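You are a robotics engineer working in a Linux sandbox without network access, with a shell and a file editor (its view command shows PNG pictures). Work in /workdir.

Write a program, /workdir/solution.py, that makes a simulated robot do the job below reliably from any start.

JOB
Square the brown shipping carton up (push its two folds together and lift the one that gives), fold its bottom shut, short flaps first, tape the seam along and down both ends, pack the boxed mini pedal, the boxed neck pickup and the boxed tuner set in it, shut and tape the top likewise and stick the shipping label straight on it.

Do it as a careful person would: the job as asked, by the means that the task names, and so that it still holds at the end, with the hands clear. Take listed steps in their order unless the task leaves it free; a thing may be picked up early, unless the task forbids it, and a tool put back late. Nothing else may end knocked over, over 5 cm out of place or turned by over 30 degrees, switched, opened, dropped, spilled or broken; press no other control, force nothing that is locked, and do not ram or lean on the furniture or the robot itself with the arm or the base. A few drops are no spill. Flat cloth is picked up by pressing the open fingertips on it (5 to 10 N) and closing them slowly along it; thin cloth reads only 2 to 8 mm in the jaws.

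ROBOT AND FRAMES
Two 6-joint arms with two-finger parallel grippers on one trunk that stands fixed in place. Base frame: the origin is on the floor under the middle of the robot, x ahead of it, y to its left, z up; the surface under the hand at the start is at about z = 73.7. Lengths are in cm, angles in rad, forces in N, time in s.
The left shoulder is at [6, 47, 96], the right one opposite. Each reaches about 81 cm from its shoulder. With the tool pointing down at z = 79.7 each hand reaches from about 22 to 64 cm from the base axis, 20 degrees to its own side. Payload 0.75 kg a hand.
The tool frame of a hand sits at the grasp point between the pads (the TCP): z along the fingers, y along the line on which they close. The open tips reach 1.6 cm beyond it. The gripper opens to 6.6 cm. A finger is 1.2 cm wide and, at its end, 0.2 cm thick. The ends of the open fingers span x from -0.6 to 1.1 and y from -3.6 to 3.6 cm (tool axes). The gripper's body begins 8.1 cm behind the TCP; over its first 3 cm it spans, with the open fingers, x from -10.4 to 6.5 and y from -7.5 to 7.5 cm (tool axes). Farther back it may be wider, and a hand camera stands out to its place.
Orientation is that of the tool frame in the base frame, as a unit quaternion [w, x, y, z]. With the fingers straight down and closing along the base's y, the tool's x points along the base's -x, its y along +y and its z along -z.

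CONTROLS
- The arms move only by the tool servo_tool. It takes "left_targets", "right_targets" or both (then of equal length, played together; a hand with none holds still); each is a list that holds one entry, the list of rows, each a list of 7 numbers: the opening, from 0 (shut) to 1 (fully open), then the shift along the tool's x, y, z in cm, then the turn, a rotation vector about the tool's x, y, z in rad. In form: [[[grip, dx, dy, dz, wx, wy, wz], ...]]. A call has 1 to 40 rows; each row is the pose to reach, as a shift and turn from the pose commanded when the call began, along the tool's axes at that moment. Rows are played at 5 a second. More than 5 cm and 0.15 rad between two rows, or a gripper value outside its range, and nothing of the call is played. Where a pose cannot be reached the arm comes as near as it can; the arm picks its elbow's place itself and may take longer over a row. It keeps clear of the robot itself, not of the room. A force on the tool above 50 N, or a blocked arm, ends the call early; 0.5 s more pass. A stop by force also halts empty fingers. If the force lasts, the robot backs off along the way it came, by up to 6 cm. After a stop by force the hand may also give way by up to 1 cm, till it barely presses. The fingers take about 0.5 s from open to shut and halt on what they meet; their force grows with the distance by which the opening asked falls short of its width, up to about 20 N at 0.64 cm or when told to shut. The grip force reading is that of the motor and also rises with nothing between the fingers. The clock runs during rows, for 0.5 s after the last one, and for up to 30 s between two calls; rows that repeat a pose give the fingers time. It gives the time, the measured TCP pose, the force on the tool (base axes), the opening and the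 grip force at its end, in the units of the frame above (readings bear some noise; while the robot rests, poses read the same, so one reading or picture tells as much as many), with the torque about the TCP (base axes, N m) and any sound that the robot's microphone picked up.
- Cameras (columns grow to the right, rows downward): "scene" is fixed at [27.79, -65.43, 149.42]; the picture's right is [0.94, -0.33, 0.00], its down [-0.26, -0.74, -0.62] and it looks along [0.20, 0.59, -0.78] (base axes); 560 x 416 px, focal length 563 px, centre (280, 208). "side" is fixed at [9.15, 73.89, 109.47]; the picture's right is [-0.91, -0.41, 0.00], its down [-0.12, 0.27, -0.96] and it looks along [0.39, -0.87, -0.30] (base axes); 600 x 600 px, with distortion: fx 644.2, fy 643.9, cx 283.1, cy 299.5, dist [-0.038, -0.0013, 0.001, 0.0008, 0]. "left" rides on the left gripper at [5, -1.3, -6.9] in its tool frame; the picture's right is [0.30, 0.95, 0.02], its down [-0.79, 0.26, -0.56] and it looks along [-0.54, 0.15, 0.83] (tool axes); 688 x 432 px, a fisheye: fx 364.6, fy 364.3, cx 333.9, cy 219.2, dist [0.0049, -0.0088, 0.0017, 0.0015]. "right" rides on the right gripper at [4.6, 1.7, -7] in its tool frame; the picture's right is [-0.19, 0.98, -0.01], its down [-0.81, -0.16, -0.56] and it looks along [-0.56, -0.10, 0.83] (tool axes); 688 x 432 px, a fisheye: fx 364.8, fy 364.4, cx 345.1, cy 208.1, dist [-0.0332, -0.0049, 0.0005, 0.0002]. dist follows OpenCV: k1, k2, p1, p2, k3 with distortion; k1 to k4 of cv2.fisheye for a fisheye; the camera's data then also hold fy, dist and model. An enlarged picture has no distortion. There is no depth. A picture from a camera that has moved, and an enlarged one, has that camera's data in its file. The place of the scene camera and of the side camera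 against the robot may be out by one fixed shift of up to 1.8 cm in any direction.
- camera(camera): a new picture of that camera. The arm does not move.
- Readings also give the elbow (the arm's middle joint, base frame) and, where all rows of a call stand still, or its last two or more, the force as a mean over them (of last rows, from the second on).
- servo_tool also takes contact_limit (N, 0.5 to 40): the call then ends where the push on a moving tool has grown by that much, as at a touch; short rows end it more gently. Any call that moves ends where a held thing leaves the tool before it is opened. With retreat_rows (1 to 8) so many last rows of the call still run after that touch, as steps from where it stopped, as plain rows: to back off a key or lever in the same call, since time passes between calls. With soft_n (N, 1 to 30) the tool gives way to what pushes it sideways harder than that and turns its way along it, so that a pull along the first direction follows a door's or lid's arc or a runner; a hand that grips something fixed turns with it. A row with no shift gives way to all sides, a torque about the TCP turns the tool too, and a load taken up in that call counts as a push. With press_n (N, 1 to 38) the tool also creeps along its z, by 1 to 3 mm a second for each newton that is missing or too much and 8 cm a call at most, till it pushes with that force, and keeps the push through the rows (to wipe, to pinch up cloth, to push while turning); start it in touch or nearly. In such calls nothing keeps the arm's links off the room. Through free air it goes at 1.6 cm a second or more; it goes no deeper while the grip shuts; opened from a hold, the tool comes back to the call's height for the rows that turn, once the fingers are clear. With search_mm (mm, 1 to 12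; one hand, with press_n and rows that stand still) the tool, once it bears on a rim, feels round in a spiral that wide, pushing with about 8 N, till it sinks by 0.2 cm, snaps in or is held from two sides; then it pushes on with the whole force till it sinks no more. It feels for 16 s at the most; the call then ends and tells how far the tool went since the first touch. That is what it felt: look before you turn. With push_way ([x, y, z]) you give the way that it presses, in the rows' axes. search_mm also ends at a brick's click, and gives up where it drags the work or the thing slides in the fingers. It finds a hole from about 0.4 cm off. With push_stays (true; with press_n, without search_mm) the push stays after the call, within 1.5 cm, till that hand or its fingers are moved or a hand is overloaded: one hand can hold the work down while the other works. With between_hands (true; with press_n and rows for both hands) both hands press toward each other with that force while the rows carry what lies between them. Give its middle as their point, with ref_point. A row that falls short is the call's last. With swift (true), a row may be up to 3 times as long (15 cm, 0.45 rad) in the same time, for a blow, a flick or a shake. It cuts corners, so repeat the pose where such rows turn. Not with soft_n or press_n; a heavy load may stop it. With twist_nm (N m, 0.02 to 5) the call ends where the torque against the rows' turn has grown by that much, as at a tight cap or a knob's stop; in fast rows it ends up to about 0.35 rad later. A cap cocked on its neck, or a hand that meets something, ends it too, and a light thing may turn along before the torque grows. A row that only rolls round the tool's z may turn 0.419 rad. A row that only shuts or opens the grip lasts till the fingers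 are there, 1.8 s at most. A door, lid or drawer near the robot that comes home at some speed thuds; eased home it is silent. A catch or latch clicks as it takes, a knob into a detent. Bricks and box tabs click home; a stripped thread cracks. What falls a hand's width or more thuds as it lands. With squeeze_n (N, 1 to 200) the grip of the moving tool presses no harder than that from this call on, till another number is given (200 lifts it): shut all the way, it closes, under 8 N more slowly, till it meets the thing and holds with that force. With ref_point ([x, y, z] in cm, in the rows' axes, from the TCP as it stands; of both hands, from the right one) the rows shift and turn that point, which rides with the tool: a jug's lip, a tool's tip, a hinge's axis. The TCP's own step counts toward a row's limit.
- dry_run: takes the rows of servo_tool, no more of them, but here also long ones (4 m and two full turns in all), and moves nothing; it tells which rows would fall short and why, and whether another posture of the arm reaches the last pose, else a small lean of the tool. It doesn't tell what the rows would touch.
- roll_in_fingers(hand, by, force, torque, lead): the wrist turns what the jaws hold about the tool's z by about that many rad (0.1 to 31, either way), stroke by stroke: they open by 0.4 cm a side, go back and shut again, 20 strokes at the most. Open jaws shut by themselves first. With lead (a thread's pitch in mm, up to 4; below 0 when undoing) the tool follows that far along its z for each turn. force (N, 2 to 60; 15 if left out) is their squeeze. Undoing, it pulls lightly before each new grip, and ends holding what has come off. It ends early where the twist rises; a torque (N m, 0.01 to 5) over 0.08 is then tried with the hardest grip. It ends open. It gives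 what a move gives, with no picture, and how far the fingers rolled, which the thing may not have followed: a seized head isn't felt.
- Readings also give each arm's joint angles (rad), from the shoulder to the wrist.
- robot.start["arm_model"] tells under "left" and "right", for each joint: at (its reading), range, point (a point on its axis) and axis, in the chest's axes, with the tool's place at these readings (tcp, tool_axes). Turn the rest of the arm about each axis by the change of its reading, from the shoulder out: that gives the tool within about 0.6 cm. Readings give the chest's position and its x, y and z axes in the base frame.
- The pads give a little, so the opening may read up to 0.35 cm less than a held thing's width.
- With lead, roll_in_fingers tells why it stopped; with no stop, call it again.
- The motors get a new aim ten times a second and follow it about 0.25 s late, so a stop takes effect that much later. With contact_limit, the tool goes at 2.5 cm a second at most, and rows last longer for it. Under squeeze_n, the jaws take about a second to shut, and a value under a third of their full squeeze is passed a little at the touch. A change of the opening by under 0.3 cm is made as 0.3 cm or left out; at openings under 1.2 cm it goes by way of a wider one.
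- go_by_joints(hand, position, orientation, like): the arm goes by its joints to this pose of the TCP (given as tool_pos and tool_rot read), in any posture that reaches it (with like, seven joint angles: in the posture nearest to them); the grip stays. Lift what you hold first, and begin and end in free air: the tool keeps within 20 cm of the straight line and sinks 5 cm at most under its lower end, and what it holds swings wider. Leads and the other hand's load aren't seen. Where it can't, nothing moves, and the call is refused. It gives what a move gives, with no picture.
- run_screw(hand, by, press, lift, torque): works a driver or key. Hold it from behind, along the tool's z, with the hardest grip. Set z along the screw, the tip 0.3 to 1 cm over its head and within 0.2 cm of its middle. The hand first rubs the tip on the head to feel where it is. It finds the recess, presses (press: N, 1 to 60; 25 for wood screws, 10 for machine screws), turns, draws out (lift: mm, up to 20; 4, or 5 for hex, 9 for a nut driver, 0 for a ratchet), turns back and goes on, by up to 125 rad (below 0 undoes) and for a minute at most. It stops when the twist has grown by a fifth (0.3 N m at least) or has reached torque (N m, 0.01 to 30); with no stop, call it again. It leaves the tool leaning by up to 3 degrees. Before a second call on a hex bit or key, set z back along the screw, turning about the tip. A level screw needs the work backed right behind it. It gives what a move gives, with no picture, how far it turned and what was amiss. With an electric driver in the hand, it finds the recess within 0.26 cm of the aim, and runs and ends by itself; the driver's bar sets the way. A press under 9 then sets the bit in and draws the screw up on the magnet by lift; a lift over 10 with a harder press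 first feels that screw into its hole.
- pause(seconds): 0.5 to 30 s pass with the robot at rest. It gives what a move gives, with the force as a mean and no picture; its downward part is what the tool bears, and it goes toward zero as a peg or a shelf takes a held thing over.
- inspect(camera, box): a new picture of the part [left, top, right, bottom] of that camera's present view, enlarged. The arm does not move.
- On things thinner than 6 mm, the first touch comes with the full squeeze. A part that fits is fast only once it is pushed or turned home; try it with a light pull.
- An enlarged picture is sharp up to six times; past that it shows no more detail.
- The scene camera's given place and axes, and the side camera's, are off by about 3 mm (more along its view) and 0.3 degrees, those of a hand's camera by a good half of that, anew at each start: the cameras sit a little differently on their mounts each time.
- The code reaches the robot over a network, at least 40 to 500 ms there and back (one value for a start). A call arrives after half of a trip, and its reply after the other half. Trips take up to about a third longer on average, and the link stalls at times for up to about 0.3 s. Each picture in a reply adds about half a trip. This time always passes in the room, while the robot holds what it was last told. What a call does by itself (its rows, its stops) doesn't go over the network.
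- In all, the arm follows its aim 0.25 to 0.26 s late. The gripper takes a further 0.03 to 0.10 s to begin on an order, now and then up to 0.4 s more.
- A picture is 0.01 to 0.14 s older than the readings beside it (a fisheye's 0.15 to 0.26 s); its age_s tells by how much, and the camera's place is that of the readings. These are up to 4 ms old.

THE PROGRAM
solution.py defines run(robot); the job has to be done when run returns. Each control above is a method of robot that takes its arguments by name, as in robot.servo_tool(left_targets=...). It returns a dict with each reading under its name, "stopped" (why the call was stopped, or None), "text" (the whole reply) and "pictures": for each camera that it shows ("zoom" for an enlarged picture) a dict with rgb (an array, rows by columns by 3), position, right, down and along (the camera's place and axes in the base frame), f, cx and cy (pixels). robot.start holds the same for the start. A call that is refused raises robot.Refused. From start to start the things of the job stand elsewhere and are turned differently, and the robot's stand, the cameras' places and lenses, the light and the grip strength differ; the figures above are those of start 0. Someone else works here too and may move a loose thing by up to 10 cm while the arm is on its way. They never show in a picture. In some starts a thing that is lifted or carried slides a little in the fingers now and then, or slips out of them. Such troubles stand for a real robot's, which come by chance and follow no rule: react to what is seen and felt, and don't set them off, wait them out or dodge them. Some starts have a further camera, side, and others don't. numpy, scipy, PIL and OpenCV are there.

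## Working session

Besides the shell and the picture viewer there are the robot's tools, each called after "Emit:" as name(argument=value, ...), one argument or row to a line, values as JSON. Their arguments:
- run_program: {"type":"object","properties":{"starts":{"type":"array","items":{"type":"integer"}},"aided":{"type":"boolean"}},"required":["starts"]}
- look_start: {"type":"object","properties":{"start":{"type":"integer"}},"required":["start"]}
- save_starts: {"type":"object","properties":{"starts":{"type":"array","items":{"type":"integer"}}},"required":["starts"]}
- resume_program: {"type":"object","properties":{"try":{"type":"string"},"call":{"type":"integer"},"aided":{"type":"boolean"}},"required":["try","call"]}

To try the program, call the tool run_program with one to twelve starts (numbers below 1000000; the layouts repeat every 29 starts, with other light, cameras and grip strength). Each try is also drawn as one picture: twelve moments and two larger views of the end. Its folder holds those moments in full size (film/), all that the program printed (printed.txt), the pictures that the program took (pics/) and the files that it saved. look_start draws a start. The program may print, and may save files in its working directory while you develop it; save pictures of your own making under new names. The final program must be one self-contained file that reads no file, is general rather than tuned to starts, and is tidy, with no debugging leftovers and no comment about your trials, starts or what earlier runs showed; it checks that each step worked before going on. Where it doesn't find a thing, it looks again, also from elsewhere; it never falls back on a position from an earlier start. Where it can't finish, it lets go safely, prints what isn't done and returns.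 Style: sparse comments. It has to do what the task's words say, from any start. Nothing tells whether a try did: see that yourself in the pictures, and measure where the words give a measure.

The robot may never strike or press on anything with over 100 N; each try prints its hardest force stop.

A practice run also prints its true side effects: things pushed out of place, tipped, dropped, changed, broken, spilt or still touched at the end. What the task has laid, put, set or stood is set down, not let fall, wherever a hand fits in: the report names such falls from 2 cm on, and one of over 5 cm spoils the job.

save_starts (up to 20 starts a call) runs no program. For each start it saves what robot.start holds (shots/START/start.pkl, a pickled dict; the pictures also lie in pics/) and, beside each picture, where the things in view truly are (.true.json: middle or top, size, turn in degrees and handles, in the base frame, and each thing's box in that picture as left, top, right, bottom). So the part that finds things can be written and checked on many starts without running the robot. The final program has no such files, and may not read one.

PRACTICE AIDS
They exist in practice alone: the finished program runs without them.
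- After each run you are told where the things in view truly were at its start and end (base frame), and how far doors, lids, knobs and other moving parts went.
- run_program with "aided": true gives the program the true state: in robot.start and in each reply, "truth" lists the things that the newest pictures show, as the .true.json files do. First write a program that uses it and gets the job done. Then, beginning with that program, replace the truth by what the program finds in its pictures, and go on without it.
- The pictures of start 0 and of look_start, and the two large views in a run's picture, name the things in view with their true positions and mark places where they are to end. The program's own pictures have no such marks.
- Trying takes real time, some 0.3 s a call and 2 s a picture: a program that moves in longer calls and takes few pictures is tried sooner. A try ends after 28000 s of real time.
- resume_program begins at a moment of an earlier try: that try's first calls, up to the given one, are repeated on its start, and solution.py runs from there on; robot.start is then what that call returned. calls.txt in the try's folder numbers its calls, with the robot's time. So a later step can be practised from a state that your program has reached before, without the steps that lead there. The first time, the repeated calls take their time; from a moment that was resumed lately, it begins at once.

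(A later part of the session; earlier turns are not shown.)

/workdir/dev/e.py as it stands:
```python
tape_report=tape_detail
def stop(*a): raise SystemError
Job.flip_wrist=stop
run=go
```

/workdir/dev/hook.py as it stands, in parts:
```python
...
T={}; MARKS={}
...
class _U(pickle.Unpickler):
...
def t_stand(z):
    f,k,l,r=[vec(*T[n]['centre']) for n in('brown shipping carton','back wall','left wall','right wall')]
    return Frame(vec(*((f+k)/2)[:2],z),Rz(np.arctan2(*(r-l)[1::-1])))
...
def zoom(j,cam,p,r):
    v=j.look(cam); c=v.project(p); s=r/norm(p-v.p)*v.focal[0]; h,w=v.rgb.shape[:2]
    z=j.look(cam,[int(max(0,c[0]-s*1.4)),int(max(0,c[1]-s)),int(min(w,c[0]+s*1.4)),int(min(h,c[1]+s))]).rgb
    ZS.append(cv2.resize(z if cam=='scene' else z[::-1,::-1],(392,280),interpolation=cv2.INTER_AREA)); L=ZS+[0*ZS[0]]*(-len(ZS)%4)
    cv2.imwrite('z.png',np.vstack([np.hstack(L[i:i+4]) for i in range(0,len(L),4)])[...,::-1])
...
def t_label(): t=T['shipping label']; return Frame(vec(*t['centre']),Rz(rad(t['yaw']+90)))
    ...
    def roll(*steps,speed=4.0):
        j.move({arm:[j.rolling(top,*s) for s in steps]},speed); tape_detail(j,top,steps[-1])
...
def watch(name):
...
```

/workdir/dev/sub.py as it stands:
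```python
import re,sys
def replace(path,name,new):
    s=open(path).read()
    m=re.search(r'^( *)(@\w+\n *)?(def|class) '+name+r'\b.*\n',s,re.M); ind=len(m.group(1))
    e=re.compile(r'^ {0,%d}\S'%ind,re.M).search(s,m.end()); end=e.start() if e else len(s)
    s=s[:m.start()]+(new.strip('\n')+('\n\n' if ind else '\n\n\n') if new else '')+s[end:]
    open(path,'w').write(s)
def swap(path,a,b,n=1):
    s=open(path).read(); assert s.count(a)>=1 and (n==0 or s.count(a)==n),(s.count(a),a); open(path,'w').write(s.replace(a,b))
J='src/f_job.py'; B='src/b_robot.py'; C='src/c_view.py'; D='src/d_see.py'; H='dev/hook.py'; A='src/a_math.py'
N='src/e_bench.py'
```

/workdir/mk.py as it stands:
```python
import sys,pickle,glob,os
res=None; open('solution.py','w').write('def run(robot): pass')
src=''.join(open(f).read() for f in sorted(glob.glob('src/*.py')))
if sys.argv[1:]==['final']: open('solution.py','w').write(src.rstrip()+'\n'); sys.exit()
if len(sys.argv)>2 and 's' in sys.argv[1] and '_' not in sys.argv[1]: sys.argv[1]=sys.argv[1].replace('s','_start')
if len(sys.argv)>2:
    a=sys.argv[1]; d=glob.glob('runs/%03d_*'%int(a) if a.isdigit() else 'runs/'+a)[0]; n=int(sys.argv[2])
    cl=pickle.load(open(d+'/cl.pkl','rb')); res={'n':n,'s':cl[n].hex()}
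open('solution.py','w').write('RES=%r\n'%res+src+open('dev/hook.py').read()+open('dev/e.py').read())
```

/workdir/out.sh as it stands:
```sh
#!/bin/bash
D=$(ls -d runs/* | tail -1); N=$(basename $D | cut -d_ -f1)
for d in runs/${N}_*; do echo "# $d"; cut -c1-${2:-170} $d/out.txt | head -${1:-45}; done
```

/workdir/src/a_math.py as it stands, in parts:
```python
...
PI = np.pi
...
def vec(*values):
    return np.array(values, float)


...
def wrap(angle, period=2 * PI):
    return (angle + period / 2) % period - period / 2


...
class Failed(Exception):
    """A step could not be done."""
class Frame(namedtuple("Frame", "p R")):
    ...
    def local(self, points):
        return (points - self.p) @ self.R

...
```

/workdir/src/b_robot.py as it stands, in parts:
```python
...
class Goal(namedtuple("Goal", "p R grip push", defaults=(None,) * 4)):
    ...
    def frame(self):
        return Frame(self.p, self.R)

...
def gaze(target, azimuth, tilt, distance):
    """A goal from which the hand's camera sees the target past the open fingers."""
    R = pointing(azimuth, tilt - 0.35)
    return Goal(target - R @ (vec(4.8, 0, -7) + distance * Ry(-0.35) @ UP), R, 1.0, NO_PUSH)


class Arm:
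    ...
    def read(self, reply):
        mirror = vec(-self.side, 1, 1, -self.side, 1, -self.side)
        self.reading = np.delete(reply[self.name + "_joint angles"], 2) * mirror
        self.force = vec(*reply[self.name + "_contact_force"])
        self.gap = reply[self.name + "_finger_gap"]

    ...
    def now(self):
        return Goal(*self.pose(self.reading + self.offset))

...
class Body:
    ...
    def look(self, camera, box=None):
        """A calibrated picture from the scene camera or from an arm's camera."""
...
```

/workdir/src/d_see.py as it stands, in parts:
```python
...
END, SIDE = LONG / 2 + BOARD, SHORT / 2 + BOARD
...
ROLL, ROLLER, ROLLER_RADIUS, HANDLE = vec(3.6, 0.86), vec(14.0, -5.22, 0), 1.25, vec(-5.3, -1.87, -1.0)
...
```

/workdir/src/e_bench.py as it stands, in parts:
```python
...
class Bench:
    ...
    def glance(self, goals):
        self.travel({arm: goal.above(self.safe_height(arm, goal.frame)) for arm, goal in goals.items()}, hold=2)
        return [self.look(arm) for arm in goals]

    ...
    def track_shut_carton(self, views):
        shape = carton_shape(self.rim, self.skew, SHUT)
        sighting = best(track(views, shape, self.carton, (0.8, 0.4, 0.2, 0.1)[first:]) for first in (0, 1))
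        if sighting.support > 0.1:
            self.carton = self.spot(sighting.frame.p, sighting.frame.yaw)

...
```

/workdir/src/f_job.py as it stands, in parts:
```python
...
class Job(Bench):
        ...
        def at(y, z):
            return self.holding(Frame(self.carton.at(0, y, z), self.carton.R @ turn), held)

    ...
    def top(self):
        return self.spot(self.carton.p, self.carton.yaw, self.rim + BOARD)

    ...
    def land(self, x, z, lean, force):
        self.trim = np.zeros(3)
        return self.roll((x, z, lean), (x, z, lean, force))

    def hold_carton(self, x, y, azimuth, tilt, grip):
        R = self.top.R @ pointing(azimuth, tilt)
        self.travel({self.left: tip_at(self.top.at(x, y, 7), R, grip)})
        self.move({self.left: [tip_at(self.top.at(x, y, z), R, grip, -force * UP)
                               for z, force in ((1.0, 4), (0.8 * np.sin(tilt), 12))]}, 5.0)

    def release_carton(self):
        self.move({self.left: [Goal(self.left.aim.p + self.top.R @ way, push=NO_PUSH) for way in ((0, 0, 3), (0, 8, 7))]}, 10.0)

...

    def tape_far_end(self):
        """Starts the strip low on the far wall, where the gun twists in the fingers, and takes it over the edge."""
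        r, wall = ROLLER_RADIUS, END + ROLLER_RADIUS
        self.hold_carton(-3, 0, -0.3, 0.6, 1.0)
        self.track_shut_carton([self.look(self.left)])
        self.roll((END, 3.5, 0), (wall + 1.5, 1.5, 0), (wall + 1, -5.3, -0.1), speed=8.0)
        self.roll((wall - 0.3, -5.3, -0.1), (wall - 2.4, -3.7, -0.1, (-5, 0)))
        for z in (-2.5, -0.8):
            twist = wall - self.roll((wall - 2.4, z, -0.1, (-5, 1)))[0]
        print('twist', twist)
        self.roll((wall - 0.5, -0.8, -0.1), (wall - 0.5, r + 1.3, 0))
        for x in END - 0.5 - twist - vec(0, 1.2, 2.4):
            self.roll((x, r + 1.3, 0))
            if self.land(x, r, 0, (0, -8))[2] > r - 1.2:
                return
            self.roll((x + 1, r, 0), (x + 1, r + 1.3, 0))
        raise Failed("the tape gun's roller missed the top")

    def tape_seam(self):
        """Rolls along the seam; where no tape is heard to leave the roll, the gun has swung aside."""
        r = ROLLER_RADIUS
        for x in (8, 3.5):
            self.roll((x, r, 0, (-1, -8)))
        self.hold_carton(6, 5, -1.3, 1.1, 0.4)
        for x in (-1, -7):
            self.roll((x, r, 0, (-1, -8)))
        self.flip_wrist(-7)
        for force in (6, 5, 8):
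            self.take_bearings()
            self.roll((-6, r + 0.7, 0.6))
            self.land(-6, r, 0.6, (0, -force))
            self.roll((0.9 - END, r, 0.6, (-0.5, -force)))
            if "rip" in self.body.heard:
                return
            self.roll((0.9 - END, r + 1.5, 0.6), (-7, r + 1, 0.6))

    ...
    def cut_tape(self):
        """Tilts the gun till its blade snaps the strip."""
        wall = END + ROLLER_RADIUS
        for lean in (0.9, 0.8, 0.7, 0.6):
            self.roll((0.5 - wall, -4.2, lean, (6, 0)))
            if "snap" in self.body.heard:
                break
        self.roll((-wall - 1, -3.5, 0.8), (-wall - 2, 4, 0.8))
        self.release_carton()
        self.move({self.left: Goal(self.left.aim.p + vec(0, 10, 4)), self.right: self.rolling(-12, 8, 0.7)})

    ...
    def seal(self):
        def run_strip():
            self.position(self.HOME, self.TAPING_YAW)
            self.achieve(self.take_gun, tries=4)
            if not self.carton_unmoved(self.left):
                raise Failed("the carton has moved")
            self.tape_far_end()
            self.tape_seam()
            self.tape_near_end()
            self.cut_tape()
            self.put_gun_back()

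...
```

Emit:
resume_program(
  try="107_start19",
  call=447,
  aided=true,
)

```text
start 19: the program ran to its end; ended at 912 s after 43 calls; force stops 0; side effects: ship box back top is still touched; ship gun is still touched; picture: runs/116_start19/film.png
truly, at the start (base frame, cm): brown shipping carton middle [45.7, -3.4, 73.9], turned -83.0 degrees; boxed mini pedal middle [49.0, 23.1, 75.8], turned 107.0 degrees; brown shipping carton inside top [41.3, -3.9, 82.5], turned -83.0 degrees; boxed neck pickup middle [38.2, 17.3, 75.5], turned 72.0 degrees; boxed tuner set middle [62.6, 8.5, 75.6], turned -95.0 degrees; shipping label middle [59.7, 23.0, 81.2], turned -83.0 degrees; power plug middle [42.9, 38.5, 74.2], turned -83.0 degrees; power lead middle [32.5, 39.8, 73.9]; power plug middle [42.3, 43.6, 74.2], turned -83.0 degrees; brown shipping carton back bottom flap middle [38.4, -21.4, 74.8], turned to 0.0 degrees (shut 90.0, open 0.0); brown shipping carton front bottom flap middle [36.4, -4.5, 73.9], turned to 0.0 degrees (shut 90.0, open 0.0); label feeder middle [62.3, 23.3, 77.4], turned -83.0 degrees; brown shipping carton left bottom flap middle [36.4, -1.0, 74.5], turned to 0.0 degrees (shut 90.0, open 0.0); patch plug middle [39.8, 47.6, 74.4], turned -106.0 degrees; brown shipping carton right bottom flap middle [39.2, -24.8, 74.2], turned to -0.0 degrees (shut 90.0, open 0.0); brown shipping carton back wall middle [47.8, -20.3, 74.8], turned to 178.0 degrees (shut 90.0, open 0.0)
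truly, at the end (base frame, cm): brown shipping carton middle [37.8, -14.3, 78.9], turned 151.0 degrees; boxed tuner set middle [43.3, -4.6, 80.1], turned 60.0 degrees; shipping label middle [59.7, 23.0, 81.2], turned -83.0 degrees; brown shipping carton back top flap middle [43.7, -2.6, 84.0], turned to 90.3 degrees (shut 90.0, open 0.0); brown shipping carton left top flap middle [48.6, -10.6, 83.6], turned to 90.0 degrees (shut 90.0, open 0.0); red tape gun middle [39.3, -7.7, 99.6], turned 54.0 degrees; brown shipping carton back wall middle [45.8, 1.1, 78.9], turned to 92.2 degrees (shut 90.0, open 0.0); brown shipping carton left wall middle [52.4, -12.6, 78.9], turned to 87.8 degrees (shut 90.0, open 0.0); brown shipping carton front top flap middle [39.9, -10.6, 84.0], turned to 90.3 degrees (shut 90.0, open 0.0); brown shipping carton right top flap middle [35.0, -2.6, 83.6], turned to 90.0 degrees (shut 90.0, open 0.0); brown shipping carton front bottom flap middle [39.9, -10.6, 73.9], turned to 90.0 degrees (shut 90.0, open 0.0); brown shipping carton right wall middle [31.2, -0.6, 78.9], turned to 87.8 degrees (shut 90.0, open 0.0); label feeder middle [62.3, 23.3, 77.4], turned -83.0 degrees; leaflet middle [84.7, -10.3, 86.9], turned -83.0 degrees; power plug middle [42.9, 38.5, 74.2], turned -83.0 degrees
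truly, parts that move: brown shipping carton back bottom flap turns from 90 (shut) to 0 (open) degrees: 0 at the start, 0 to 0 on the way, 0 at the end; brown shipping carton front bottom flap turns from 90 (shut) to 0 (open) degrees: 0 at the start, 0 to 90 on the way, 90 at the end; brown shipping carton left bottom flap turns from 90 (shut) to 0 (open) degrees: 0 at the start, 0 to 89.7 on the way, 89.7 at the end; brown shipping carton right bottom flap turns from 90 (shut) to 0 (open) degrees: -0 at the start, -0 to -0 on the way, -0 at the end; brown shipping carton back wall turns from 90 (shut) to 0 (open) degrees: 178 at the start, 92.2 to 178 on the way, 92.2 at the end; brown shipping carton front top flap turns from 90 (shut) to 0 (open) degrees: 50.8 at the start, 50.8 to 90.3 on the way, 90.3 at the end; brown shipping carton back top flap turns from 90 (shut) to 0 (open) degrees: 47.5 at the start, 47.5 to 90.3 on the way, 90.3 at the end; brown shipping carton right top flap turns from 90 (shut) to 0 (open) degrees: 88.9 at the start, 88.9 to 90 on the way, 90 at the end
```

```bash
cd /workdir && ./out.sh 20 130; python3 mk.py 107s1 144
```

```text
# runs/116_start19
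 see gun 449 [0.41, 0.27] [-0.  0. -0.] 0.3
 confirm [0.3] [-0.1  0.2  0.1] -1.4
 held [0.38] [-0.2  0.1 -0.3] [ 0.03  0.01 -0.03]
   roller err [0.22 0.14 0.09] piv 0.56 pad -3.2
 see unmoved True 0.48 0.47
 track [0.44] [0.1 0. ]
467 14.6 -5.3 -0.10 | 14.6 0.2 -4.9 | 14.2 0.3 -5.2 lean -0.12 ax 1 9 piv 0 0 -1 c 0.1 0.0 
469 11.2 -3.7 -0.10 -5 0 | 11.9 -0.1 -4.8 | 13.3 -0.5 -5.6 lean 0.00 ax -4 8 piv -5 -1 4 c 0.1 0.0 rrS
471 11.2 -2.5 -0.10 -5 1 | 11.9 -0.0 -2.8 | 13.3 0.3 -3.5 lean -0.01 ax 1 9 piv 0 0 4 c 0.1 0.0 r
473 11.2 -0.8 -0.10 -5 1 | 11.8 0.0 -0.9 | 13.3 -0.3 -1.6 lean 0.01 ax -5 8 piv -5 -1 4 c 0.1 0.0 r
twist 1.8465189400489095
475 13.1 2.5 0.00 | 13.1 -0.1 2.8 | 13.8 -0.2 2.1 lean 0.03 ax -4 9 piv -4 0 1 c 0.1 0.0 
477 10.0 2.5 0.00 | 10.0 0.1 2.1 | 10.5 0.3 1.7 lean 0.01 ax 0 9 piv 0 0 1 c 0.1 0.0 
479 10.0 1.2 0.00 0 -8 | 10.2 0.3 1.5 | 10.8 0.2 1.0 lean 0.03 ax -4 10 piv -4 0 1 c 0.1 0.0 r
481 8.0 1.2 0.00 -1 -8 | 8.0 0.0 1.6 | 8.7 -0.3 1.0 lean 0.04 ax -4 9 piv -5 -1 1 c 0.1 0.0 r
483 3.5 1.2 0.00 -1 -8 | 3.5 0.1 1.6 | 4.0 -0.4 1.0 lean 0.03 ax -6 9 piv -7 -1 1 c 0.1 0.0 r
488 -1.0 1.2 0.00 -1 -8 | -1.2 0.1 1.4 | -0.7 0.5 1.2 lean 0.01 ax 2 10 piv 1 0 1 c 0.1 0.0 rr
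490 -7.0 1.2 0.00 -1 -8 | -7.1 -0.0 1.5 | -6.6 -0.5 0.9 lean 0.03 ax -6 9 piv -6 -1 1 c 0.1 0.0 rr
d)
    ~~~~~~~~~~~~^^^^^^^^^^^^^^^^^^^^^^^
```

Emit:
resume_program(
  try="107_start1",
  call=144,
  aided=true,
)

```text
start 1: the program ran to its end; ended at 393 s after 43 calls; force stops 0; side effects: ship box back bottom is still touched; ship gun is still touched; picture: runs/117_start1/film.png
truly, at the start (base frame, cm): boxed mini pedal middle [36.4, 24.5, 75.8], turned 64.0 degrees; brown shipping carton inside top [42.6, -8.6, 82.6], turned -94.0 degrees; boxed neck pickup middle [46.5, 20.7, 75.5], turned -5.0 degrees; boxed tuner set middle [43.4, 9.6, 75.6], turned -107.0 degrees; shipping label middle [65.6, 14.4, 81.3], turned -94.0 degrees; brown shipping carton back bottom flap middle [36.6, -25.2, 74.9], turned to 0.0 degrees (shut 90.0, open 0.0); brown shipping carton front bottom flap middle [37.7, -8.3, 73.9], turned to 0.0 degrees (shut 90.0, open 0.0); brown shipping carton back wall middle [45.9, -25.9, 74.9], turned to 178.0 degrees (shut 90.0, open 0.0); brown shipping carton right bottom flap middle [36.7, -28.8, 74.2], turned to -0.0 degrees (shut 90.0, open 0.0); brown shipping carton left bottom flap middle [38.3, -4.8, 74.6], turned to 0.0 degrees (shut 90.0, open 0.0); brown shipping carton right wall middle [45.7, -29.4, 74.2], turned to 2.0 degrees (shut 90.0, open 0.0); brown shipping carton left wall middle [47.3, -5.4, 74.6], turned to 2.0 degrees (shut 90.0, open 0.0); brown shipping carton back top flap middle [55.3, -26.5, 74.9], turned to 0.0 degrees (shut 90.0, open 0.0); brown shipping carton front top flap middle [56.4, -9.5, 73.9], turned to 0.0 degrees (shut 90.0, open 0.0); brown shipping carton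 right top flap middle [54.7, -30.0, 74.2], turned to -0.0 degrees (shut 90.0, open 0.0); brown shipping carton left top flap middle [56.3, -6.0, 74.6], turned to 0.0 degrees (shut 90.0, open 0.0)
truly, at the end (base frame, cm): brown shipping carton middle [37.4, -14.7, 87.4], turned -25.0 degrees; boxed mini pedal middle [36.4, 24.5, 75.8], turned 64.0 degrees; brown shipping carton inside top [41.0, -6.8, 91.9], turned -25.0 degrees; boxed neck pickup middle [46.5, 20.7, 75.5], turned -5.0 degrees; boxed tuner set middle [55.0, 29.5, 75.6], turned 11.0 degrees; shipping label middle [65.6, 14.4, 81.3], turned -94.0 degrees; brown shipping carton back bottom flap middle [43.5, -3.1, 92.4], turned to 90.3 degrees (shut 90.0, open 0.0); brown shipping carton right bottom flap middle [48.5, -10.2, 92.1], turned to 90.0 degrees (shut 90.0, open 0.0); red tape gun middle [38.7, -8.3, 107.9], turned 70.0 degrees; brown shipping carton back wall middle [45.3, 0.8, 87.4], turned to 92.3 degrees (shut 90.0, open 0.0); brown shipping carton right wall middle [52.4, -12.1, 87.4], turned to 87.7 degrees (shut 90.0, open 0.0); brown shipping carton front bottom flap middle [39.2, -10.8, 92.4], turned to 90.3 degrees (shut 90.0, open 0.0); brown shipping carton left bottom flap middle [34.1, -3.8, 92.1], turned to 90.0 degrees (shut 90.0, open 0.0); brown shipping carton back top flap middle [45.2, 0.6, 78.0], turned to 2.5 degrees (shut 90.0, open 0.0); brown shipping carton right top flap middle [52.4, -12.1, 78.4], turned to -0.0 degrees (shut 90.0, open 0.0); brown shipping carton left wall middle [30.3, -1.8, 87.4], turned to 87.7 degrees (shut 90.0, open 0.0)
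truly, parts that move: brown shipping carton back bottom flap turns from 90 (shut) to 0 (open) degrees: 0 at the start, 0 to 90.3 on the way, 90.3 at the end; brown shipping carton front bottom flap turns from 90 (shut) to 0 (open) degrees: 0 at the start, -1.4 to 90.3 on the way, 90.3 at the end; brown shipping carton back wall turns from 90 (shut) to 0 (open) degrees: 178 at the start, 45 to 178 on the way, 92.3 at the end; brown shipping carton right bottom flap turns from 90 (shut) to 0 (open) degrees: -0 at the start, -0.1 to 149.4 on the way, 90 at the end; brown shipping carton left bottom flap turns from 90 (shut) to 0 (open) degrees: 0 at the start, 0 to 149.8 on the way, 90 at the end; brown shipping carton right wall turns from 90 (shut) to 0 (open) degrees: 2 at the start, 2 to 135 on the way, 87.7 at the end; brown shipping carton left wall turns from 90 (shut) to 0 (open) degrees: 2 at the start, 2 to 135 on the way, 87.7 at the end; brown shipping carton back top flap turns from 90 (shut) to 0 (open) degrees: 0 at the start, -0.8 to 5.4 on the way, 2.5 at the end
```

```bash
cd /workdir && ./out.sh 21 130
```

```text
# runs/117_start1
 see gun 146 [0.37, 0.15] [0.1 0.5 0.2] 0.6
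 confirm [0.33] [-0.   0.1  0. ] -0.9
 held [0.4] [ 0.1 -0.3  0.9] [ 0.01  0.09 -0.02]
   roller err [0.12 0.08 0.05] piv 0.63 pad -2.4
 see unmoved True 0.41 0.41
 track [0.54] [ 0.1 -0.4]
164 14.6 -5.3 -0.10 | 14.7 0.2 -5.0 | 14.5 0.7 -4.8 lean -0.11 ax 3 10 piv 3 0 -1 c 0.1 -0.4 
166 11.2 -3.7 -0.10 -5 0 | 11.1 -0.1 -4.5 | 13.2 -0.1 -5.0 lean 0.00 ax 0 8 piv 0 -1 6 c 0.1 -0.4 
168 11.2 -2.5 -0.10 -5 1 | 10.8 -0.0 -2.7 | 13.4 -0.1 -3.3 lean 0.02 ax -1 8 piv -1 -1 7 c 0.1 -0.4 
170 11.2 -0.8 -0.10 -5 1 | 10.9 -0.0 -0.8 | 13.3 -0.0 -1.4 lean 0.02 ax -1 8 piv -2 -1 7 c 0.1 -0.4 
twist 2.7102322818141733
172 13.1 2.5 0.00 | 13.2 -0.2 2.7 | 13.7 0.2 2.4 lean 0.01 ax 1 9 piv 1 -1 1 c 0.1 -0.4 
174 9.1 2.5 0.00 | 9.3 0.1 2.2 | 9.6 0.1 2.1 lean 0.01 ax -2 9 piv -2 0 0 c 0.1 -0.4 
176 9.1 1.2 0.00 0 -8 | 9.3 0.2 1.6 | 9.7 0.6 1.5 lean 0.01 ax 2 10 piv 2 0 0 c 0.1 -0.4 r
178 8.0 1.2 0.00 -1 -8 | 7.9 0.1 1.6 | 8.0 0.5 1.6 lean -0.02 ax 2 10 piv 2 0 0 c 0.1 -0.4 r
180 3.5 1.2 0.00 -1 -8 | 3.4 0.1 1.5 | 3.4 0.5 1.6 lean -0.02 ax 2 10 piv 2 0 -1 c 0.1 -0.4 r
185 -1.0 1.2 0.00 -1 -8 | -1.1 0.1 1.5 | -1.1 0.4 1.5 lean -0.02 ax 2 10 piv 3 0 0 c 0.1 -0.4 rr
187 -7.0 1.2 0.00 -1 -8 | -7.3 -0.1 1.6 | -7.3 -0.3 1.5 lean -0.02 ax -1 9 piv -2 -1 -1 c 0.1 -0.4 rr
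d)
    ~~~~~~~~~~~~^^^^^^^^^^^^^^^^^^^^^^^
  File "solution.py", line 1075, in achieve
```

```bash
cd /workdir && python3 - <<'E'
exec(open('dev/sub.py').read())
replace(J,'tape_far_end','''    def tape_far_end(self):
        """Presses the roller low on the far wall till tape is heard to leave the roll, and takes it up to the edge."""
        wall = END + ROLLER_RADIUS
        self.hold_carton(-3, 0, -0.3, 0.6, 1.0)
        self.track_shut_carton([self.look(self.left)])
        self.roll((END, 3.5, 0), (wall + 1.5, 1.5, 0), (wall + 1, -5.2, -0.1), speed=8.0)
        self.roll((wall - 0.3, -5.2, -0.1))
        for force in (4.5, 6, 7.5):
            self.roll((wall - 2.4, -3.7, -0.1, (-force, 0)))
            if "rip" in self.body.heard:
                break
        for z in (-2.5, -0.8):
            self.roll((wall - 2.4, z, -0.1, (-force - 0.7, 1)))
        self.roll((wall - 0.5, -0.8, -0.1))

    def mount_top(self):
        """Sets the roller on the far end of the seam; if the gun has twisted, it sinks past the edge instead."""
        r = ROLLER_RADIUS
        for x in END - vec(1.2, 2.4, 3.6):
            self.roll((x + 2, r + 1.3, -0.1), (x, r + 1.3, -0.1))
            if self.land(x, r, -0.1, (0, -8))[2] > r - 0.8:
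                return
            self.roll((x + 2, r, -0.1))
        raise Failed("the tape gun's roller missed the top")
''')
swap(J,'''            self.tape_far_end()
''','''            self.tape_far_end()
            self.mount_top()
''')
swap(J,'''            if "snap" in self.body.heard:''','''            if "snap" in self.body.heard and "rip" not in self.body.heard:''')
E
python3 mk.py 107s1 144
```

```text
(no output)
```

Emit:
resume_program(
  try="107_start1",
  call=144,
  aided=true,
)

```text
start 1: the program ran to its end; ended at 452 s after 73 calls; force stops 0; side effects: ship box back bottom is still touched; ship gun is still touched; picture: runs/118_start1/film.png
truly, at the start (base frame, cm): boxed mini pedal middle [36.4, 24.5, 75.8], turned 64.0 degrees; brown shipping carton inside top [42.6, -8.6, 82.6], turned -94.0 degrees; boxed neck pickup middle [46.5, 20.7, 75.5], turned -5.0 degrees; boxed tuner set middle [43.4, 9.6, 75.6], turned -107.0 degrees; shipping label middle [65.6, 14.4, 81.3], turned -94.0 degrees; brown shipping carton back bottom flap middle [36.6, -25.2, 74.9], turned to 0.0 degrees (shut 90.0, open 0.0); brown shipping carton front bottom flap middle [37.7, -8.3, 73.9], turned to 0.0 degrees (shut 90.0, open 0.0); brown shipping carton back wall middle [45.9, -25.9, 74.9], turned to 178.0 degrees (shut 90.0, open 0.0); brown shipping carton right bottom flap middle [36.7, -28.8, 74.2], turned to -0.0 degrees (shut 90.0, open 0.0); brown shipping carton left bottom flap middle [38.3, -4.8, 74.6], turned to 0.0 degrees (shut 90.0, open 0.0); brown shipping carton right wall middle [45.7, -29.4, 74.2], turned to 2.0 degrees (shut 90.0, open 0.0); brown shipping carton left wall middle [47.3, -5.4, 74.6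], turned to 2.0 degrees (shut 90.0, open 0.0); brown shipping carton back top flap middle [55.3, -26.5, 74.9], turned to 0.0 degrees (shut 90.0, open 0.0); brown shipping carton front top flap middle [56.4, -9.5, 73.9], turned to 0.0 degrees (shut 90.0, open 0.0); brown shipping carton right top flap middle [54.7, -30.0, 74.2], turned to -0.0 degrees (shut 90.0, open 0.0); brown shipping carton left top flap middle [56.3, -6.0, 74.6], turned to 0.0 degrees (shut 90.0, open 0.0)
truly, at the end (base frame, cm): brown shipping carton middle [37.3, -14.9, 87.4], turned -25.0 degrees; boxed mini pedal middle [36.4, 24.5, 75.8], turned 64.0 degrees; brown shipping carton inside top [40.9, -7.0, 91.9], turned -25.0 degrees; boxed neck pickup middle [46.5, 20.7, 75.5], turned -5.0 degrees; boxed tuner set middle [55.0, 29.5, 75.6], turned 11.0 degrees; shipping label middle [65.6, 14.4, 81.3], turned -94.0 degrees; brown shipping carton back bottom flap middle [43.4, -3.4, 92.4], turned to 90.3 degrees (shut 90.0, open 0.0); brown shipping carton right bottom flap middle [48.4, -10.4, 92.1], turned to 90.0 degrees (shut 90.0, open 0.0); red tape gun middle [39.8, -7.9, 108.3], turned 41.0 degrees; brown shipping carton back wall middle [45.2, 0.5, 87.4], turned to 92.3 degrees (shut 90.0, open 0.0); brown shipping carton right wall middle [52.3, -12.3, 87.4], turned to 87.7 degrees (shut 90.0, open 0.0); brown shipping carton front bottom flap middle [39.1, -11.0, 92.4], turned to 90.3 degrees (shut 90.0, open 0.0); brown shipping carton left bottom flap middle [34.0, -4.0, 92.1], turned to 90.0 degrees (shut 90.0, open 0.0); brown shipping carton back top flap middle [45.2, 0.5, 78.0], turned to 0.9 degrees (shut 90.0, open 0.0); brown shipping carton right top flap middle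 [52.3, -12.4, 78.4], turned to -0.0 degrees (shut 90.0, open 0.0); brown shipping carton left wall middle [30.2, -2.0, 87.4], turned to 87.7 degrees (shut 90.0, open 0.0)
truly, parts that move: brown shipping carton back bottom flap turns from 90 (shut) to 0 (open) degrees: 0 at the start, 0 to 90.3 on the way, 90.3 at the end; brown shipping carton front bottom flap turns from 90 (shut) to 0 (open) degrees: 0 at the start, 0 to 90.3 on the way, 90.3 at the end; brown shipping carton back wall turns from 90 (shut) to 0 (open) degrees: 178 at the start, 92.3 to 178 on the way, 92.3 at the end; brown shipping carton right bottom flap turns from 90 (shut) to 0 (open) degrees: -0 at the start, -0 to 90 on the way, 90 at the end; brown shipping carton left bottom flap turns from 90 (shut) to 0 (open) degrees: 0 at the start, 0 to 90 on the way, 90 at the end; brown shipping carton right wall turns from 90 (shut) to 0 (open) degrees: 2 at the start, 2 to 87.7 on the way, 87.7 at the end; brown shipping carton left wall turns from 90 (shut) to 0 (open) degrees: 2 at the start, 2 to 87.7 on the way, 87.7 at the end; brown shipping carton back top flap turns from 90 (shut) to 0 (open) degrees: 0 at the start, 0 to 2.4 on the way, 0.9 at the end
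```

```bash
cd /workdir && ./out.sh 21 130; grep -hA1 -B3 'heldlabel\|see label' runs/107*/out.txt | grep -c label; for s in 1 2 4 5 6; do sed -n '/see label/,$p' runs/107_start$s/out.txt | grep -E 'see label|confirm|held|^label|see up' | cut -c1-120; echo; done
```

```text
# runs/118_start1
 see gun 146 [0.41, 0.14] [0.1 0.5 0.2] 0.8
 confirm [0.35] [-0.1 -0.   0. ] -1.4
 held [0.41] [-0.4 -0.3  1. ] [-0.01 -0.12 -0.01]
   roller err [ 0.06 -0.07 -0.25] piv 0.42 pad -1.3
Setback: the tape gun has slid in the fingers
   at 157 [] l lag=[ 0.1  0.  -0.3] F=[ 5. -8.  2.] r lag=[ 0.3  0.  -0.4] F=[5. 3. 2.] [6.55, 2.17]
 see gun 166 [0.43, 0.19] [0.1 0.5 0.2] 0.8
 confirm [0.32] [-0.   0.1 -0. ] -0.5
 held [0.43] [ 0.1 -0.1  0.8] [ 0.08  0.07 -0.06]
   roller err [ 0.19  0.18 -0.61] piv 0.62 pad -2.6
 see unmoved True 0.41 0.4
 track [0.58] [-0.  -0.4]
184 14.6 -5.2 -0.10 | 15.0 -0.1 -4.9 | 14.8 0.3 -4.5 lean -0.12 ax 5 9 piv 4 -1 -1 c -0.0 -0.4 
186 13.3 -5.2 -0.10 | 13.5 -0.1 -6.0 | 13.3 0.0 -5.7 lean -0.12 ax 2 8 piv 1 -1 -1 c -0.0 -0.4 
188 11.2 -3.7 -0.10 -4 0 | 10.9 0.2 -4.1 | 13.3 0.5 -4.5 lean 0.02 ax -1 9 piv -1 0 7 c -0.0 -0.4 
190 11.2 -3.7 -0.10 -6 0 | 10.7 0.1 -3.9 | 13.3 0.6 -4.4 lean 0.02 ax 2 9 piv 1 0 7 c -0.1 -0.4 r
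192 11.2 -2.5 -0.10 -7 1 | 10.4 0.2 -2.3 | 13.3 0.6 -3.0 lean 0.03 ax 0 9 piv 0 0 8 c -0.1 -0.4 r
194 11.2 -0.8 -0.10 -7 1 | 10.4 0.2 -0.8 | 13.2 0.5 -1.4 lean 0.03 ax 0 9 piv 0 0 8 c -0.1 -0.4 r
196 13.1 -0.8 -0.10 | 13.2 -0.3 -0.2 | 14.8 1.0 -0.4 lean -0.04 ax 6 11 piv 5 2 4 c -0.1 -0.4 
198 11.2 2.5 -0.10 | 11.2 0.1 2.1 | 12.8 0.8 1.7 lean -0.03 ax 1 10 piv 0 1 4 c -0.1 -0.4 
200 11.2 1.2 -0.10 0 -8 | 11.8 -0.4 -0.0 | 13.2 0.8 -0.2 lean -0.02 ax 5 10 piv 5 2 4 c -0.1 -0.4 
5
 see label 525 [0.47] [0.1 0.4 0. ] 0.3
 confirm [0.4] [-0.1  0.1  0.2] -0.5
 held [0.5] [-0.1 -0.1 -0.2] [-0.04 -0.    0.02]
 see up 555 [0.38] [42.2 -6.3] -0.5 [90. 90. 90. 90.] -2.5 ([90, 90, 90, 90], '[0.  0.4 0. ] -0.1')
label [-0.17  4.07 10.4 ] -0.3

 see label 471 [0.5] [-0.2 -0.2 -0.2] 0.4
 confirm [0.35] [0.1 0.1 0.2] -0.3
 held [0.44] [-0.1 -0.2 -0.1] [-0.04  0.03  0.01]
 see up 500 [0.23] [41.7 -6.2] -0.48 [90. 90. 90. 90.] -3.1 ([90, 90, 90, 90], '[-0.2  0.   0. ] 0.1')
label [ 0.08  4.34 10.56] -3.2

 see label 540 [0.54] [-0.1  0.3  0. ] 0.2
 confirm [0.4] [-0.  -0.1  0.1] 0.4
 held [0.45] [-0.1 -0.1  0.2] [-0.02 -0.01 -0.02]
 see up 571 [0.34] [41.8 -5.8] -0.44 [90. 90. 90. 90.] -2.3 ([90, 90, 90, 90], '[0.  0.4 0. ] -0.3')
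label [ 0.03  3.98 10.5 ] -0.2

 see label 558 [0.58] [-0.   0.1 -0.4] 0.3
 confirm [0.42] [-0.1 -0.1  0.1] -0.1
 held [0.49] [-0.3  0.1 -0.4] [-0.04  0.03  0.03]
 see up 588 [0.34] [41.7 -5. ] -0.43 [90. 90. 90. 90.] -2.5 ([90, 90, 90, 90], '[0.2 0.1 0. ] -0.1')
label [-0.22  4.3  10.59] -2.3

 see label 502 [0.46] [ 0.1 -0.3 -0.3] 0.2
 confirm [0.4] [-0.1  0.2  0.1] 0.3
 held [0.5] [-0.2  0.  -0.3] [-0.04  0.01  0.  ]
 see up 533 [0.28] [41.8 -6.3] -0.5 [90. 90. 90. 90.] -2.4 ([90, 90, 90, 90], '[ 0.1 -0.3  0. ] 0.2')
label [-0.11  4.27 10.75] -3.3
```

```bash
cd /workdir && sed -n 22,34p runs/118*/out.txt | cut -c1-130
```

```text
202 13.2 1.2 -0.10 | 13.1 0.1 1.5 | 14.7 1.6 1.2 lean -0.05 ax 7 11 piv 6 2 4 c -0.1 -0.4 
204 10.0 2.5 -0.10 | 10.0 0.3 2.2 | 11.4 1.1 1.8 lean -0.05 ax 3 10 piv 3 1 4 c -0.1 -0.4 
206 10.0 1.2 -0.10 0 -8 | 10.9 -0.2 1.4 | 12.0 0.8 1.3 lean -0.04 ax 3 11 piv 2 1 3 c -0.1 -0.4 r
208 8.0 1.2 0.00 -1 -8 | 10.6 -0.8 1.2 | 11.8 0.5 1.2 lean 0.11 ax -1 12 piv 0 3 3 c -0.1 -0.4 
210 3.5 1.2 0.00 -1 -8 | 8.0 -0.4 1.1 | 11.7 0.7 1.2 lean 0.31 ax -2 11 piv 0 2 10 c -0.1 -0.4 
215 -1.0 1.2 0.00 -1 -8 | -0.5 1.1 1.7 | 1.1 2.8 1.6 lean 0.10 ax -1 14 piv -1 3 4 c -0.0 -0.6 r
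217 -7.0 1.2 0.00 -1 -8 | -6.5 0.4 1.7 | -4.8 2.5 1.6 lean 0.09 ax 2 15 piv 2 4 5 c -0.0 -0.6 S
d)
    ~~~~~~~~~~~~^^^^^^^^^^^^^^^^^^^^^^^
  File "solution.py", line 1075, in achieve
    action()
    ~~~~~~^^
  File "solution.py", line 1786, in run_strip
```

```bash
cd /workdir && cat > dev/e.py <<'E'
tape_report=tape_detail
def mount_top(j):
    r=ROLLER_RADIUS
    j.roll((END+1, r + 1.3, -0.1), (7.5, r + 1.3, -0.1)); j.land(7.5, r, -0.1, (0, -8)); j.roll((2,r,0,(-1,-8)))
    j.hold_carton(6, 5, -1.3, 1.1, 0.4); j.roll((-7,r,0,(-1,-8)))
    zoom(j,'scene',j.top.at(9,0,0),6)
    j.release_carton(); j.glance({j.left:gaze(j.top.at(11,0,0),-1.1,0.8,26)}); zoom(j,j.left,j.top.at(10,0,0),6)
    raise SystemError
Job.mount_top=mount_top
run=go
E
python3 mk.py 107s4 199
```

```text
(no output)
```

Emit:
resume_program(
  try="107_start4",
  call=199,
  aided=true,
)

```text
start 4: the program ran to its end; ended at 483 s after 49 calls; force stops 0; side effects: ship gun is still touched; picture: runs/119_start4/film.png
truly, at the start (base frame, cm): brown shipping carton middle [40.8, -17.7, 73.3], turned -92.0 degrees; boxed mini pedal middle [40.5, 7.2, 75.2], turned 84.0 degrees; brown shipping carton inside top [36.3, -17.6, 82.0], turned -92.0 degrees; boxed neck pickup middle [48.1, 7.7, 74.9], turned 80.0 degrees; boxed tuner set middle [31.6, 3.6, 75.0], turned -103.0 degrees; shipping label middle [59.3, 8.2, 80.6], turned -78.0 degrees; brown shipping carton left wall middle [40.9, -14.2, 74.0], turned to 2.0 degrees (shut 90.0, open 0.0); brown shipping carton left bottom flap middle [31.9, -13.9, 74.0], turned to 0.0 degrees (shut 90.0, open 0.0); brown shipping carton front bottom flap middle [31.4, -17.4, 73.3], turned to 0.0 degrees (shut 90.0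, open 0.0); brown shipping carton back wall middle [40.1, -34.7, 74.3], turned to 178.0 degrees (shut 90.0, open 0.0); brown shipping carton back bottom flap middle [30.7, -34.3, 74.3], turned to 0.0 degrees (shut 90.0, open 0.0); power lead middle [42.1, 26.2, 73.4]; brown shipping carton left top flap middle [49.9, -14.6, 74.0], turned to 0.0 degrees (shut 90.0, open 0.0); brown shipping carton front top flap middle [50.1, -18.1, 73.3], turned to 0.0 degrees (shut 90.0, open 0.0); brown shipping carton right wall middle [40.0, -38.2, 73.6], turned to 2.0 degrees (shut 90.0, open 0.0); brown shipping carton right bottom flap middle [31.0, -37.9, 73.6], turned to -0.0 degrees (shut 90.0, open 0.0)
truly, at the end (base frame, cm): brown shipping carton middle [37.4, -13.8, 86.8], turned -25.0 degrees; boxed mini pedal middle [35.9, 31.7, 75.2], turned 24.0 degrees; brown shipping carton inside top [41.1, -6.0, 91.2], turned -25.0 degrees; boxed neck pickup middle [44.8, 17.6, 74.9], turned 167.0 degrees; boxed tuner set middle [32.0, 19.8, 75.0], turned -13.0 degrees; shipping label middle [59.3, 8.2, 80.6], turned -78.0 degrees; red tape gun middle [38.5, -7.5, 107.5], turned 51.0 degrees; brown shipping carton back bottom flap middle [43.6, -2.3, 91.8], turned to 90.3 degrees (shut 90.0, open 0.0); brown shipping carton right bottom flap middle [48.6, -9.3, 91.4], turned to 90.0 degrees (shut 90.0, open 0.0); brown shipping carton front bottom flap middle [39.3, -9.9, 91.8], turned to 90.3 degrees (shut 90.0, open 0.0); brown shipping carton left bottom flap middle [34.2, -2.9, 91.4], turned to 90.0 degrees (shut 90.0, open 0.0); brown shipping carton back wall middle [45.4, 1.6, 86.8], turned to 92.3 degrees (shut 90.0, open 0.0); brown shipping carton right wall middle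 [52.4, -11.3, 86.8], turned to 87.7 degrees (shut 90.0, open 0.0); brown shipping carton left wall middle [30.4, -0.9, 86.8], turned to 87.7 degrees (shut 90.0, open 0.0); brown shipping carton back top flap middle [45.4, 1.5, 77.4], turned to 1.2 degrees (shut 90.0, open 0.0); brown shipping carton right top flap middle [52.4, -11.3, 77.8], turned to -0.0 degrees (shut 90.0, open 0.0)
truly, parts that move: brown shipping carton left wall turns from 90 (shut) to 0 (open) degrees: 2 at the start, 2 to 135 on the way, 87.7 at the end; brown shipping carton left bottom flap turns from 90 (shut) to 0 (open) degrees: 0 at the start, 0 to 149.1 on the way, 90 at the end; brown shipping carton front bottom flap turns from 90 (shut) to 0 (open) degrees: 0 at the start, -0.9 to 90.3 on the way, 90.3 at the end; brown shipping carton back wall turns from 90 (shut) to 0 (open) degrees: 178 at the start, 45 to 178 on the way, 92.3 at the end; brown shipping carton back bottom flap turns from 90 (shut) to 0 (open) degrees: 0 at the start, 0 to 90.3 on the way, 90.3 at the end; brown shipping carton left top flap turns from 90 (shut) to 0 (open) degrees: 0 at the start, 0 to 0 on the way, 0 at the end; brown shipping carton front top flap turns from 90 (shut) to 0 (open) degrees: 0 at the start, -0.2 to 1.2 on the way, -0.1 at the end; brown shipping carton right wall turns from 90 (shut) to 0 (open) degrees: 2 at the start, 2 to 135 on the way, 87.7 at the end
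```

```bash
cd /workdir && ./out.sh 19 130; cp $(ls -d runs/* | tail -1)/z.png m.png
```

```text
# runs/119_start4
 see gun 201 [0.33, 0.22] [-0.2  0.2  0.1] 0.1
 confirm [0.32] [ 0.1 -0.1  0. ] 0.0
 held [0.41] [-0.1 -0.   0. ] [ 0.08  0.   -0.03]
   roller err [ 0.21  0.15 -0.26] piv 0.55 pad -2.9
 see unmoved True 0.39 0.38
 track [0.6] [ 0.6 -0.3]
219 14.6 -5.2 -0.10 | 14.9 -0.1 -5.2 | 14.0 0.7 -4.9 lean -0.13 ax 5 10 piv 4 1 -2 c 0.6 -0.3 
221 13.3 -5.2 -0.10 | 14.0 -0.2 -5.7 | 13.3 0.3 -5.6 lean -0.12 ax 4 9 piv 3 0 -1 c 0.6 -0.3 
223 11.2 -3.7 -0.10 -4 0 | 12.4 -0.3 -4.2 | 13.4 -0.0 -4.7 lean 0.00 ax 1 9 piv 1 0 4 c 0.6 -0.4 r
225 11.2 -2.5 -0.10 -5 1 | 12.1 0.3 -2.5 | 13.4 0.2 -2.8 lean 0.02 ax -3 9 piv -4 0 5 c 0.6 -0.4 r
227 11.2 -0.8 -0.10 -5 1 | 12.0 0.1 -0.7 | 13.2 -0.0 -1.2 lean 0.02 ax -3 9 piv -4 0 5 c 0.6 -0.4 r
229 13.1 -0.8 -0.10 | 13.0 0.2 -0.1 | 13.8 0.3 -0.4 lean -0.03 ax -1 10 piv -2 0 3 c 0.6 -0.4 
231 7.5 2.5 -0.10 | 7.8 0.3 2.4 | 8.4 0.6 2.1 lean -0.05 ax 1 10 piv -1 1 3 c 0.6 -0.4 
233 7.5 1.2 -0.10 0 -8 | 7.7 0.5 1.8 | 8.0 1.2 1.6 lean -0.10 ax 7 11 piv 5 1 2 c 0.6 -0.3 r
235 2.0 1.2 0.00 -1 -8 | 2.1 -0.1 1.6 | 2.3 0.1 1.5 lean 0.04 ax 0 11 piv -1 0 2 c 0.6 -0.3 rr
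240 -7.0 1.2 0.00 -1 -8 | -6.9 0.1 1.7 | -6.4 0.3 1.4 lean 0.05 ax 1 11 piv 1 1 3 c 0.5 -0.3 rr
                                                         ~^^
  File "solution.py", line 1791, in seal
    self.achieve(run_strip, self.taped)
```

View /workdir/m.png

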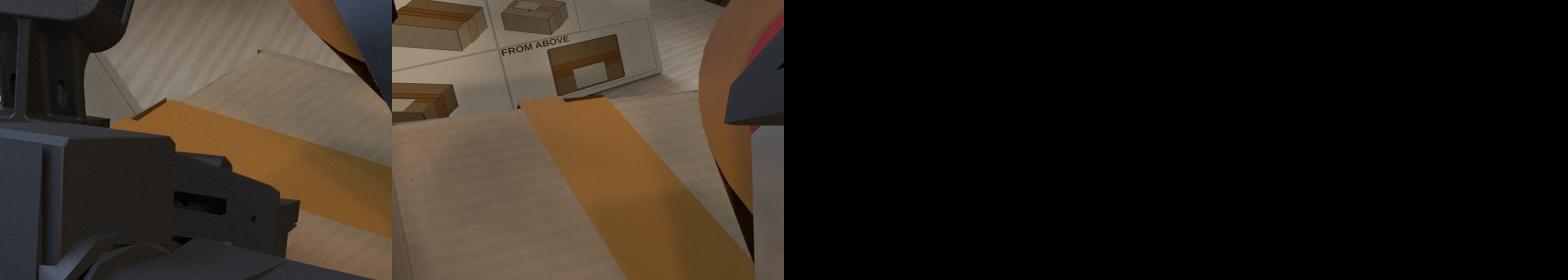

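```bash
cd /workdir && python3 - <<'E'
exec(open('dev/sub.py').read())
replace(J,'mount_top','''    def mount_top(self):
        """Draws the strip over the far edge; if the gun has twisted, its roller sinks past the edge or catches on it."""
        r = ROLLER_RADIUS
        for x in END - vec(2.8, 4.2):
            self.roll((END + 0.8, r + 1.3, -0.1), (x, r + 1.3, -0.1))
            if self.land(x, r, -0.1, (0, -8))[2] > r - 0.8 and self.roll((x - 2.5, r, 0, (-1, -8)))[0] < x - 1:
                return
            self.roll((x + 2, r + 0.7, -0.1))
        raise Failed("the tape gun's roller did not get onto the top")
''')
swap(J,'''        for x in (8, 3.5):
            self.roll((x, r, 0, (-1, -8)))
''','''        self.roll((3.2, r, 0, (-1, -8)))
''')
E
cat > dev/e.py <<'E'
@watch('lay_label')
def _(j):
    j.look('scene'); l=t_label(); a=j.left; c=t_stand(j.table); az=np.arctan2(a.now.R[1,2],a.now.R[0,2])
    return 'nip %.1f'%j.nip_angle,'vs tool %.1f'%np.degrees(wrap(l.yaw+j.nip_angle-az,PI)),'vs carton %.1f'%np.degrees(wrap(l.yaw-c.yaw,PI)),a.now.frame.local(l.p).round(1),T['shipping label']['tilt']
run=go
E
python3 mk.py 107s6 500
```

```text
(no output)
```

Emit:
resume_program(
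  try="107_start6",
  call=500,
  aided=true,
)

```text
start 6: the program ran to its end; ended at 1118 s after 53 calls; force stops 0; side effects: none; picture: runs/120_start6/film.png
truly, at the start (base frame, cm): brown shipping carton middle [43.5, -14.8, 73.3], turned -95.0 degrees; boxed mini pedal middle [52.1, 8.9, 75.2], turned -95.0 degrees; brown shipping carton inside top [39.0, -14.5, 81.9], turned -95.0 degrees; boxed neck pickup middle [43.3, 10.1, 74.9], turned -87.0 degrees; boxed tuner set middle [34.6, 19.1, 75.0], turned 65.0 degrees; shipping label middle [62.4, 8.2, 80.6], turned -95.0 degrees; brown shipping carton left bottom flap middle [34.8, -10.6, 74.0], turned to 0.0 degrees (shut 90.0, open 0.0); brown shipping carton front bottom flap middle [34.1, -14.1, 73.3], turned to 0.0 degrees (shut 90.0, open 0.0); brown shipping carton left wall middle [43.8, -11.3, 74.0], turned to 2.0 degrees (shut 90.0, open 0.0); brown shipping carton back bottom flap middle [32.7, -31.0, 74.3], turned to 0.0 degrees (shut 90.0, open 0.0); brown shipping carton back wall middle [42.1, -31.7, 74.3], turned to 178.0 degrees (shut 90.0, open 0.0); brown shipping carton right bottom flap middle [32.8, -34.5, 73.6], turned to -0.0 degrees (shut 90.0, open 0.0); brown shipping carton left top flap middle [52.7, -12.0, 74.0], turned to 0.0 degrees (shut 90.0, open 0.0); brown shipping carton front top flap middle [52.8, -15.6, 73.3], turned to 0.0 degrees (shut 90.0, open 0.0); brown shipping carton right wall middle [41.8, -35.3, 73.6], turned to 2.0 degrees (shut 90.0, open 0.0); brown shipping carton back top flap middle [51.4, -32.5, 74.3], turned to 0.0 degrees (shut 90.0, open 0.0)
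truly, at the end (base frame, cm): brown shipping carton middle [37.8, -13.8, 78.3], turned 151.0 degrees; boxed mini pedal middle [43.0, -3.5, 75.5], turned 62.0 degrees; brown shipping carton inside top [41.9, -6.2, 73.9], turned 151.0 degrees; boxed neck pickup middle [38.9, -11.2, 75.6], turned -29.0 degrees; boxed tuner set middle [42.6, -4.0, 79.5], turned -118.0 degrees; shipping label middle [43.7, -2.5, 83.6], turned -120.0 degrees; power lead middle [39.3, 28.9, 73.4]; patch lead middle [40.4, 38.8, 73.5]; brown shipping carton front top flap middle [39.9, -10.0, 83.4], turned to 90.2 degrees (shut 90.0, open 0.0); brown shipping carton left top flap middle [48.5, -9.9, 83.0], turned to 90.0 degrees (shut 90.0, open 0.0); power plug middle [49.6, 29.0, 73.6], turned -91.0 degrees; power plug middle [49.0, 26.8, 73.6], turned -94.0 degrees; patch plug middle [45.8, 49.0, 73.8], turned -45.0 degrees; patch plug middle [52.1, 36.9, 73.8], turned -83.0 degrees; brown shipping carton right top flap middle [34.8, -2.1, 83.0], turned to 90.0 degrees (shut 90.0, open 0.0); red tape gun middle [42.6, -57.3, 76.0], turned 22.0 degrees
truly, parts that move: brown shipping carton left bottom flap turns from 90 (shut) to 0 (open) degrees: 0 at the start, 0 to 149.1 on the way, 89.7 at the end; brown shipping carton front bottom flap turns from 90 (shut) to 0 (open) degrees: 0 at the start, -0.4 to 90.3 on the way, 90 at the end; brown shipping carton left wall turns from 90 (shut) to 0 (open) degrees: 2 at the start, 2 to 135 on the way, 87.8 at the end; brown shipping carton back bottom flap turns from 90 (shut) to 0 (open) degrees: 0 at the start, 0 to 90.3 on the way, 90 at the end; brown shipping carton back wall turns from 90 (shut) to 0 (open) degrees: 178 at the start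, 45 to 178 on the way, 92.2 at the end; brown shipping carton right bottom flap turns from 90 (shut) to 0 (open) degrees: -0 at the start, -0 to 148.5 on the way, 89.7 at the end; brown shipping carton left top flap turns from 90 (shut) to 0 (open) degrees: 0 at the start, 0 to 149.2 on the way, 90 at the end; brown shipping carton front top flap turns from 90 (shut) to 0 (open) degrees: 0 at the start, -3.5 to 90.3 on the way, 90.2 at the end
```

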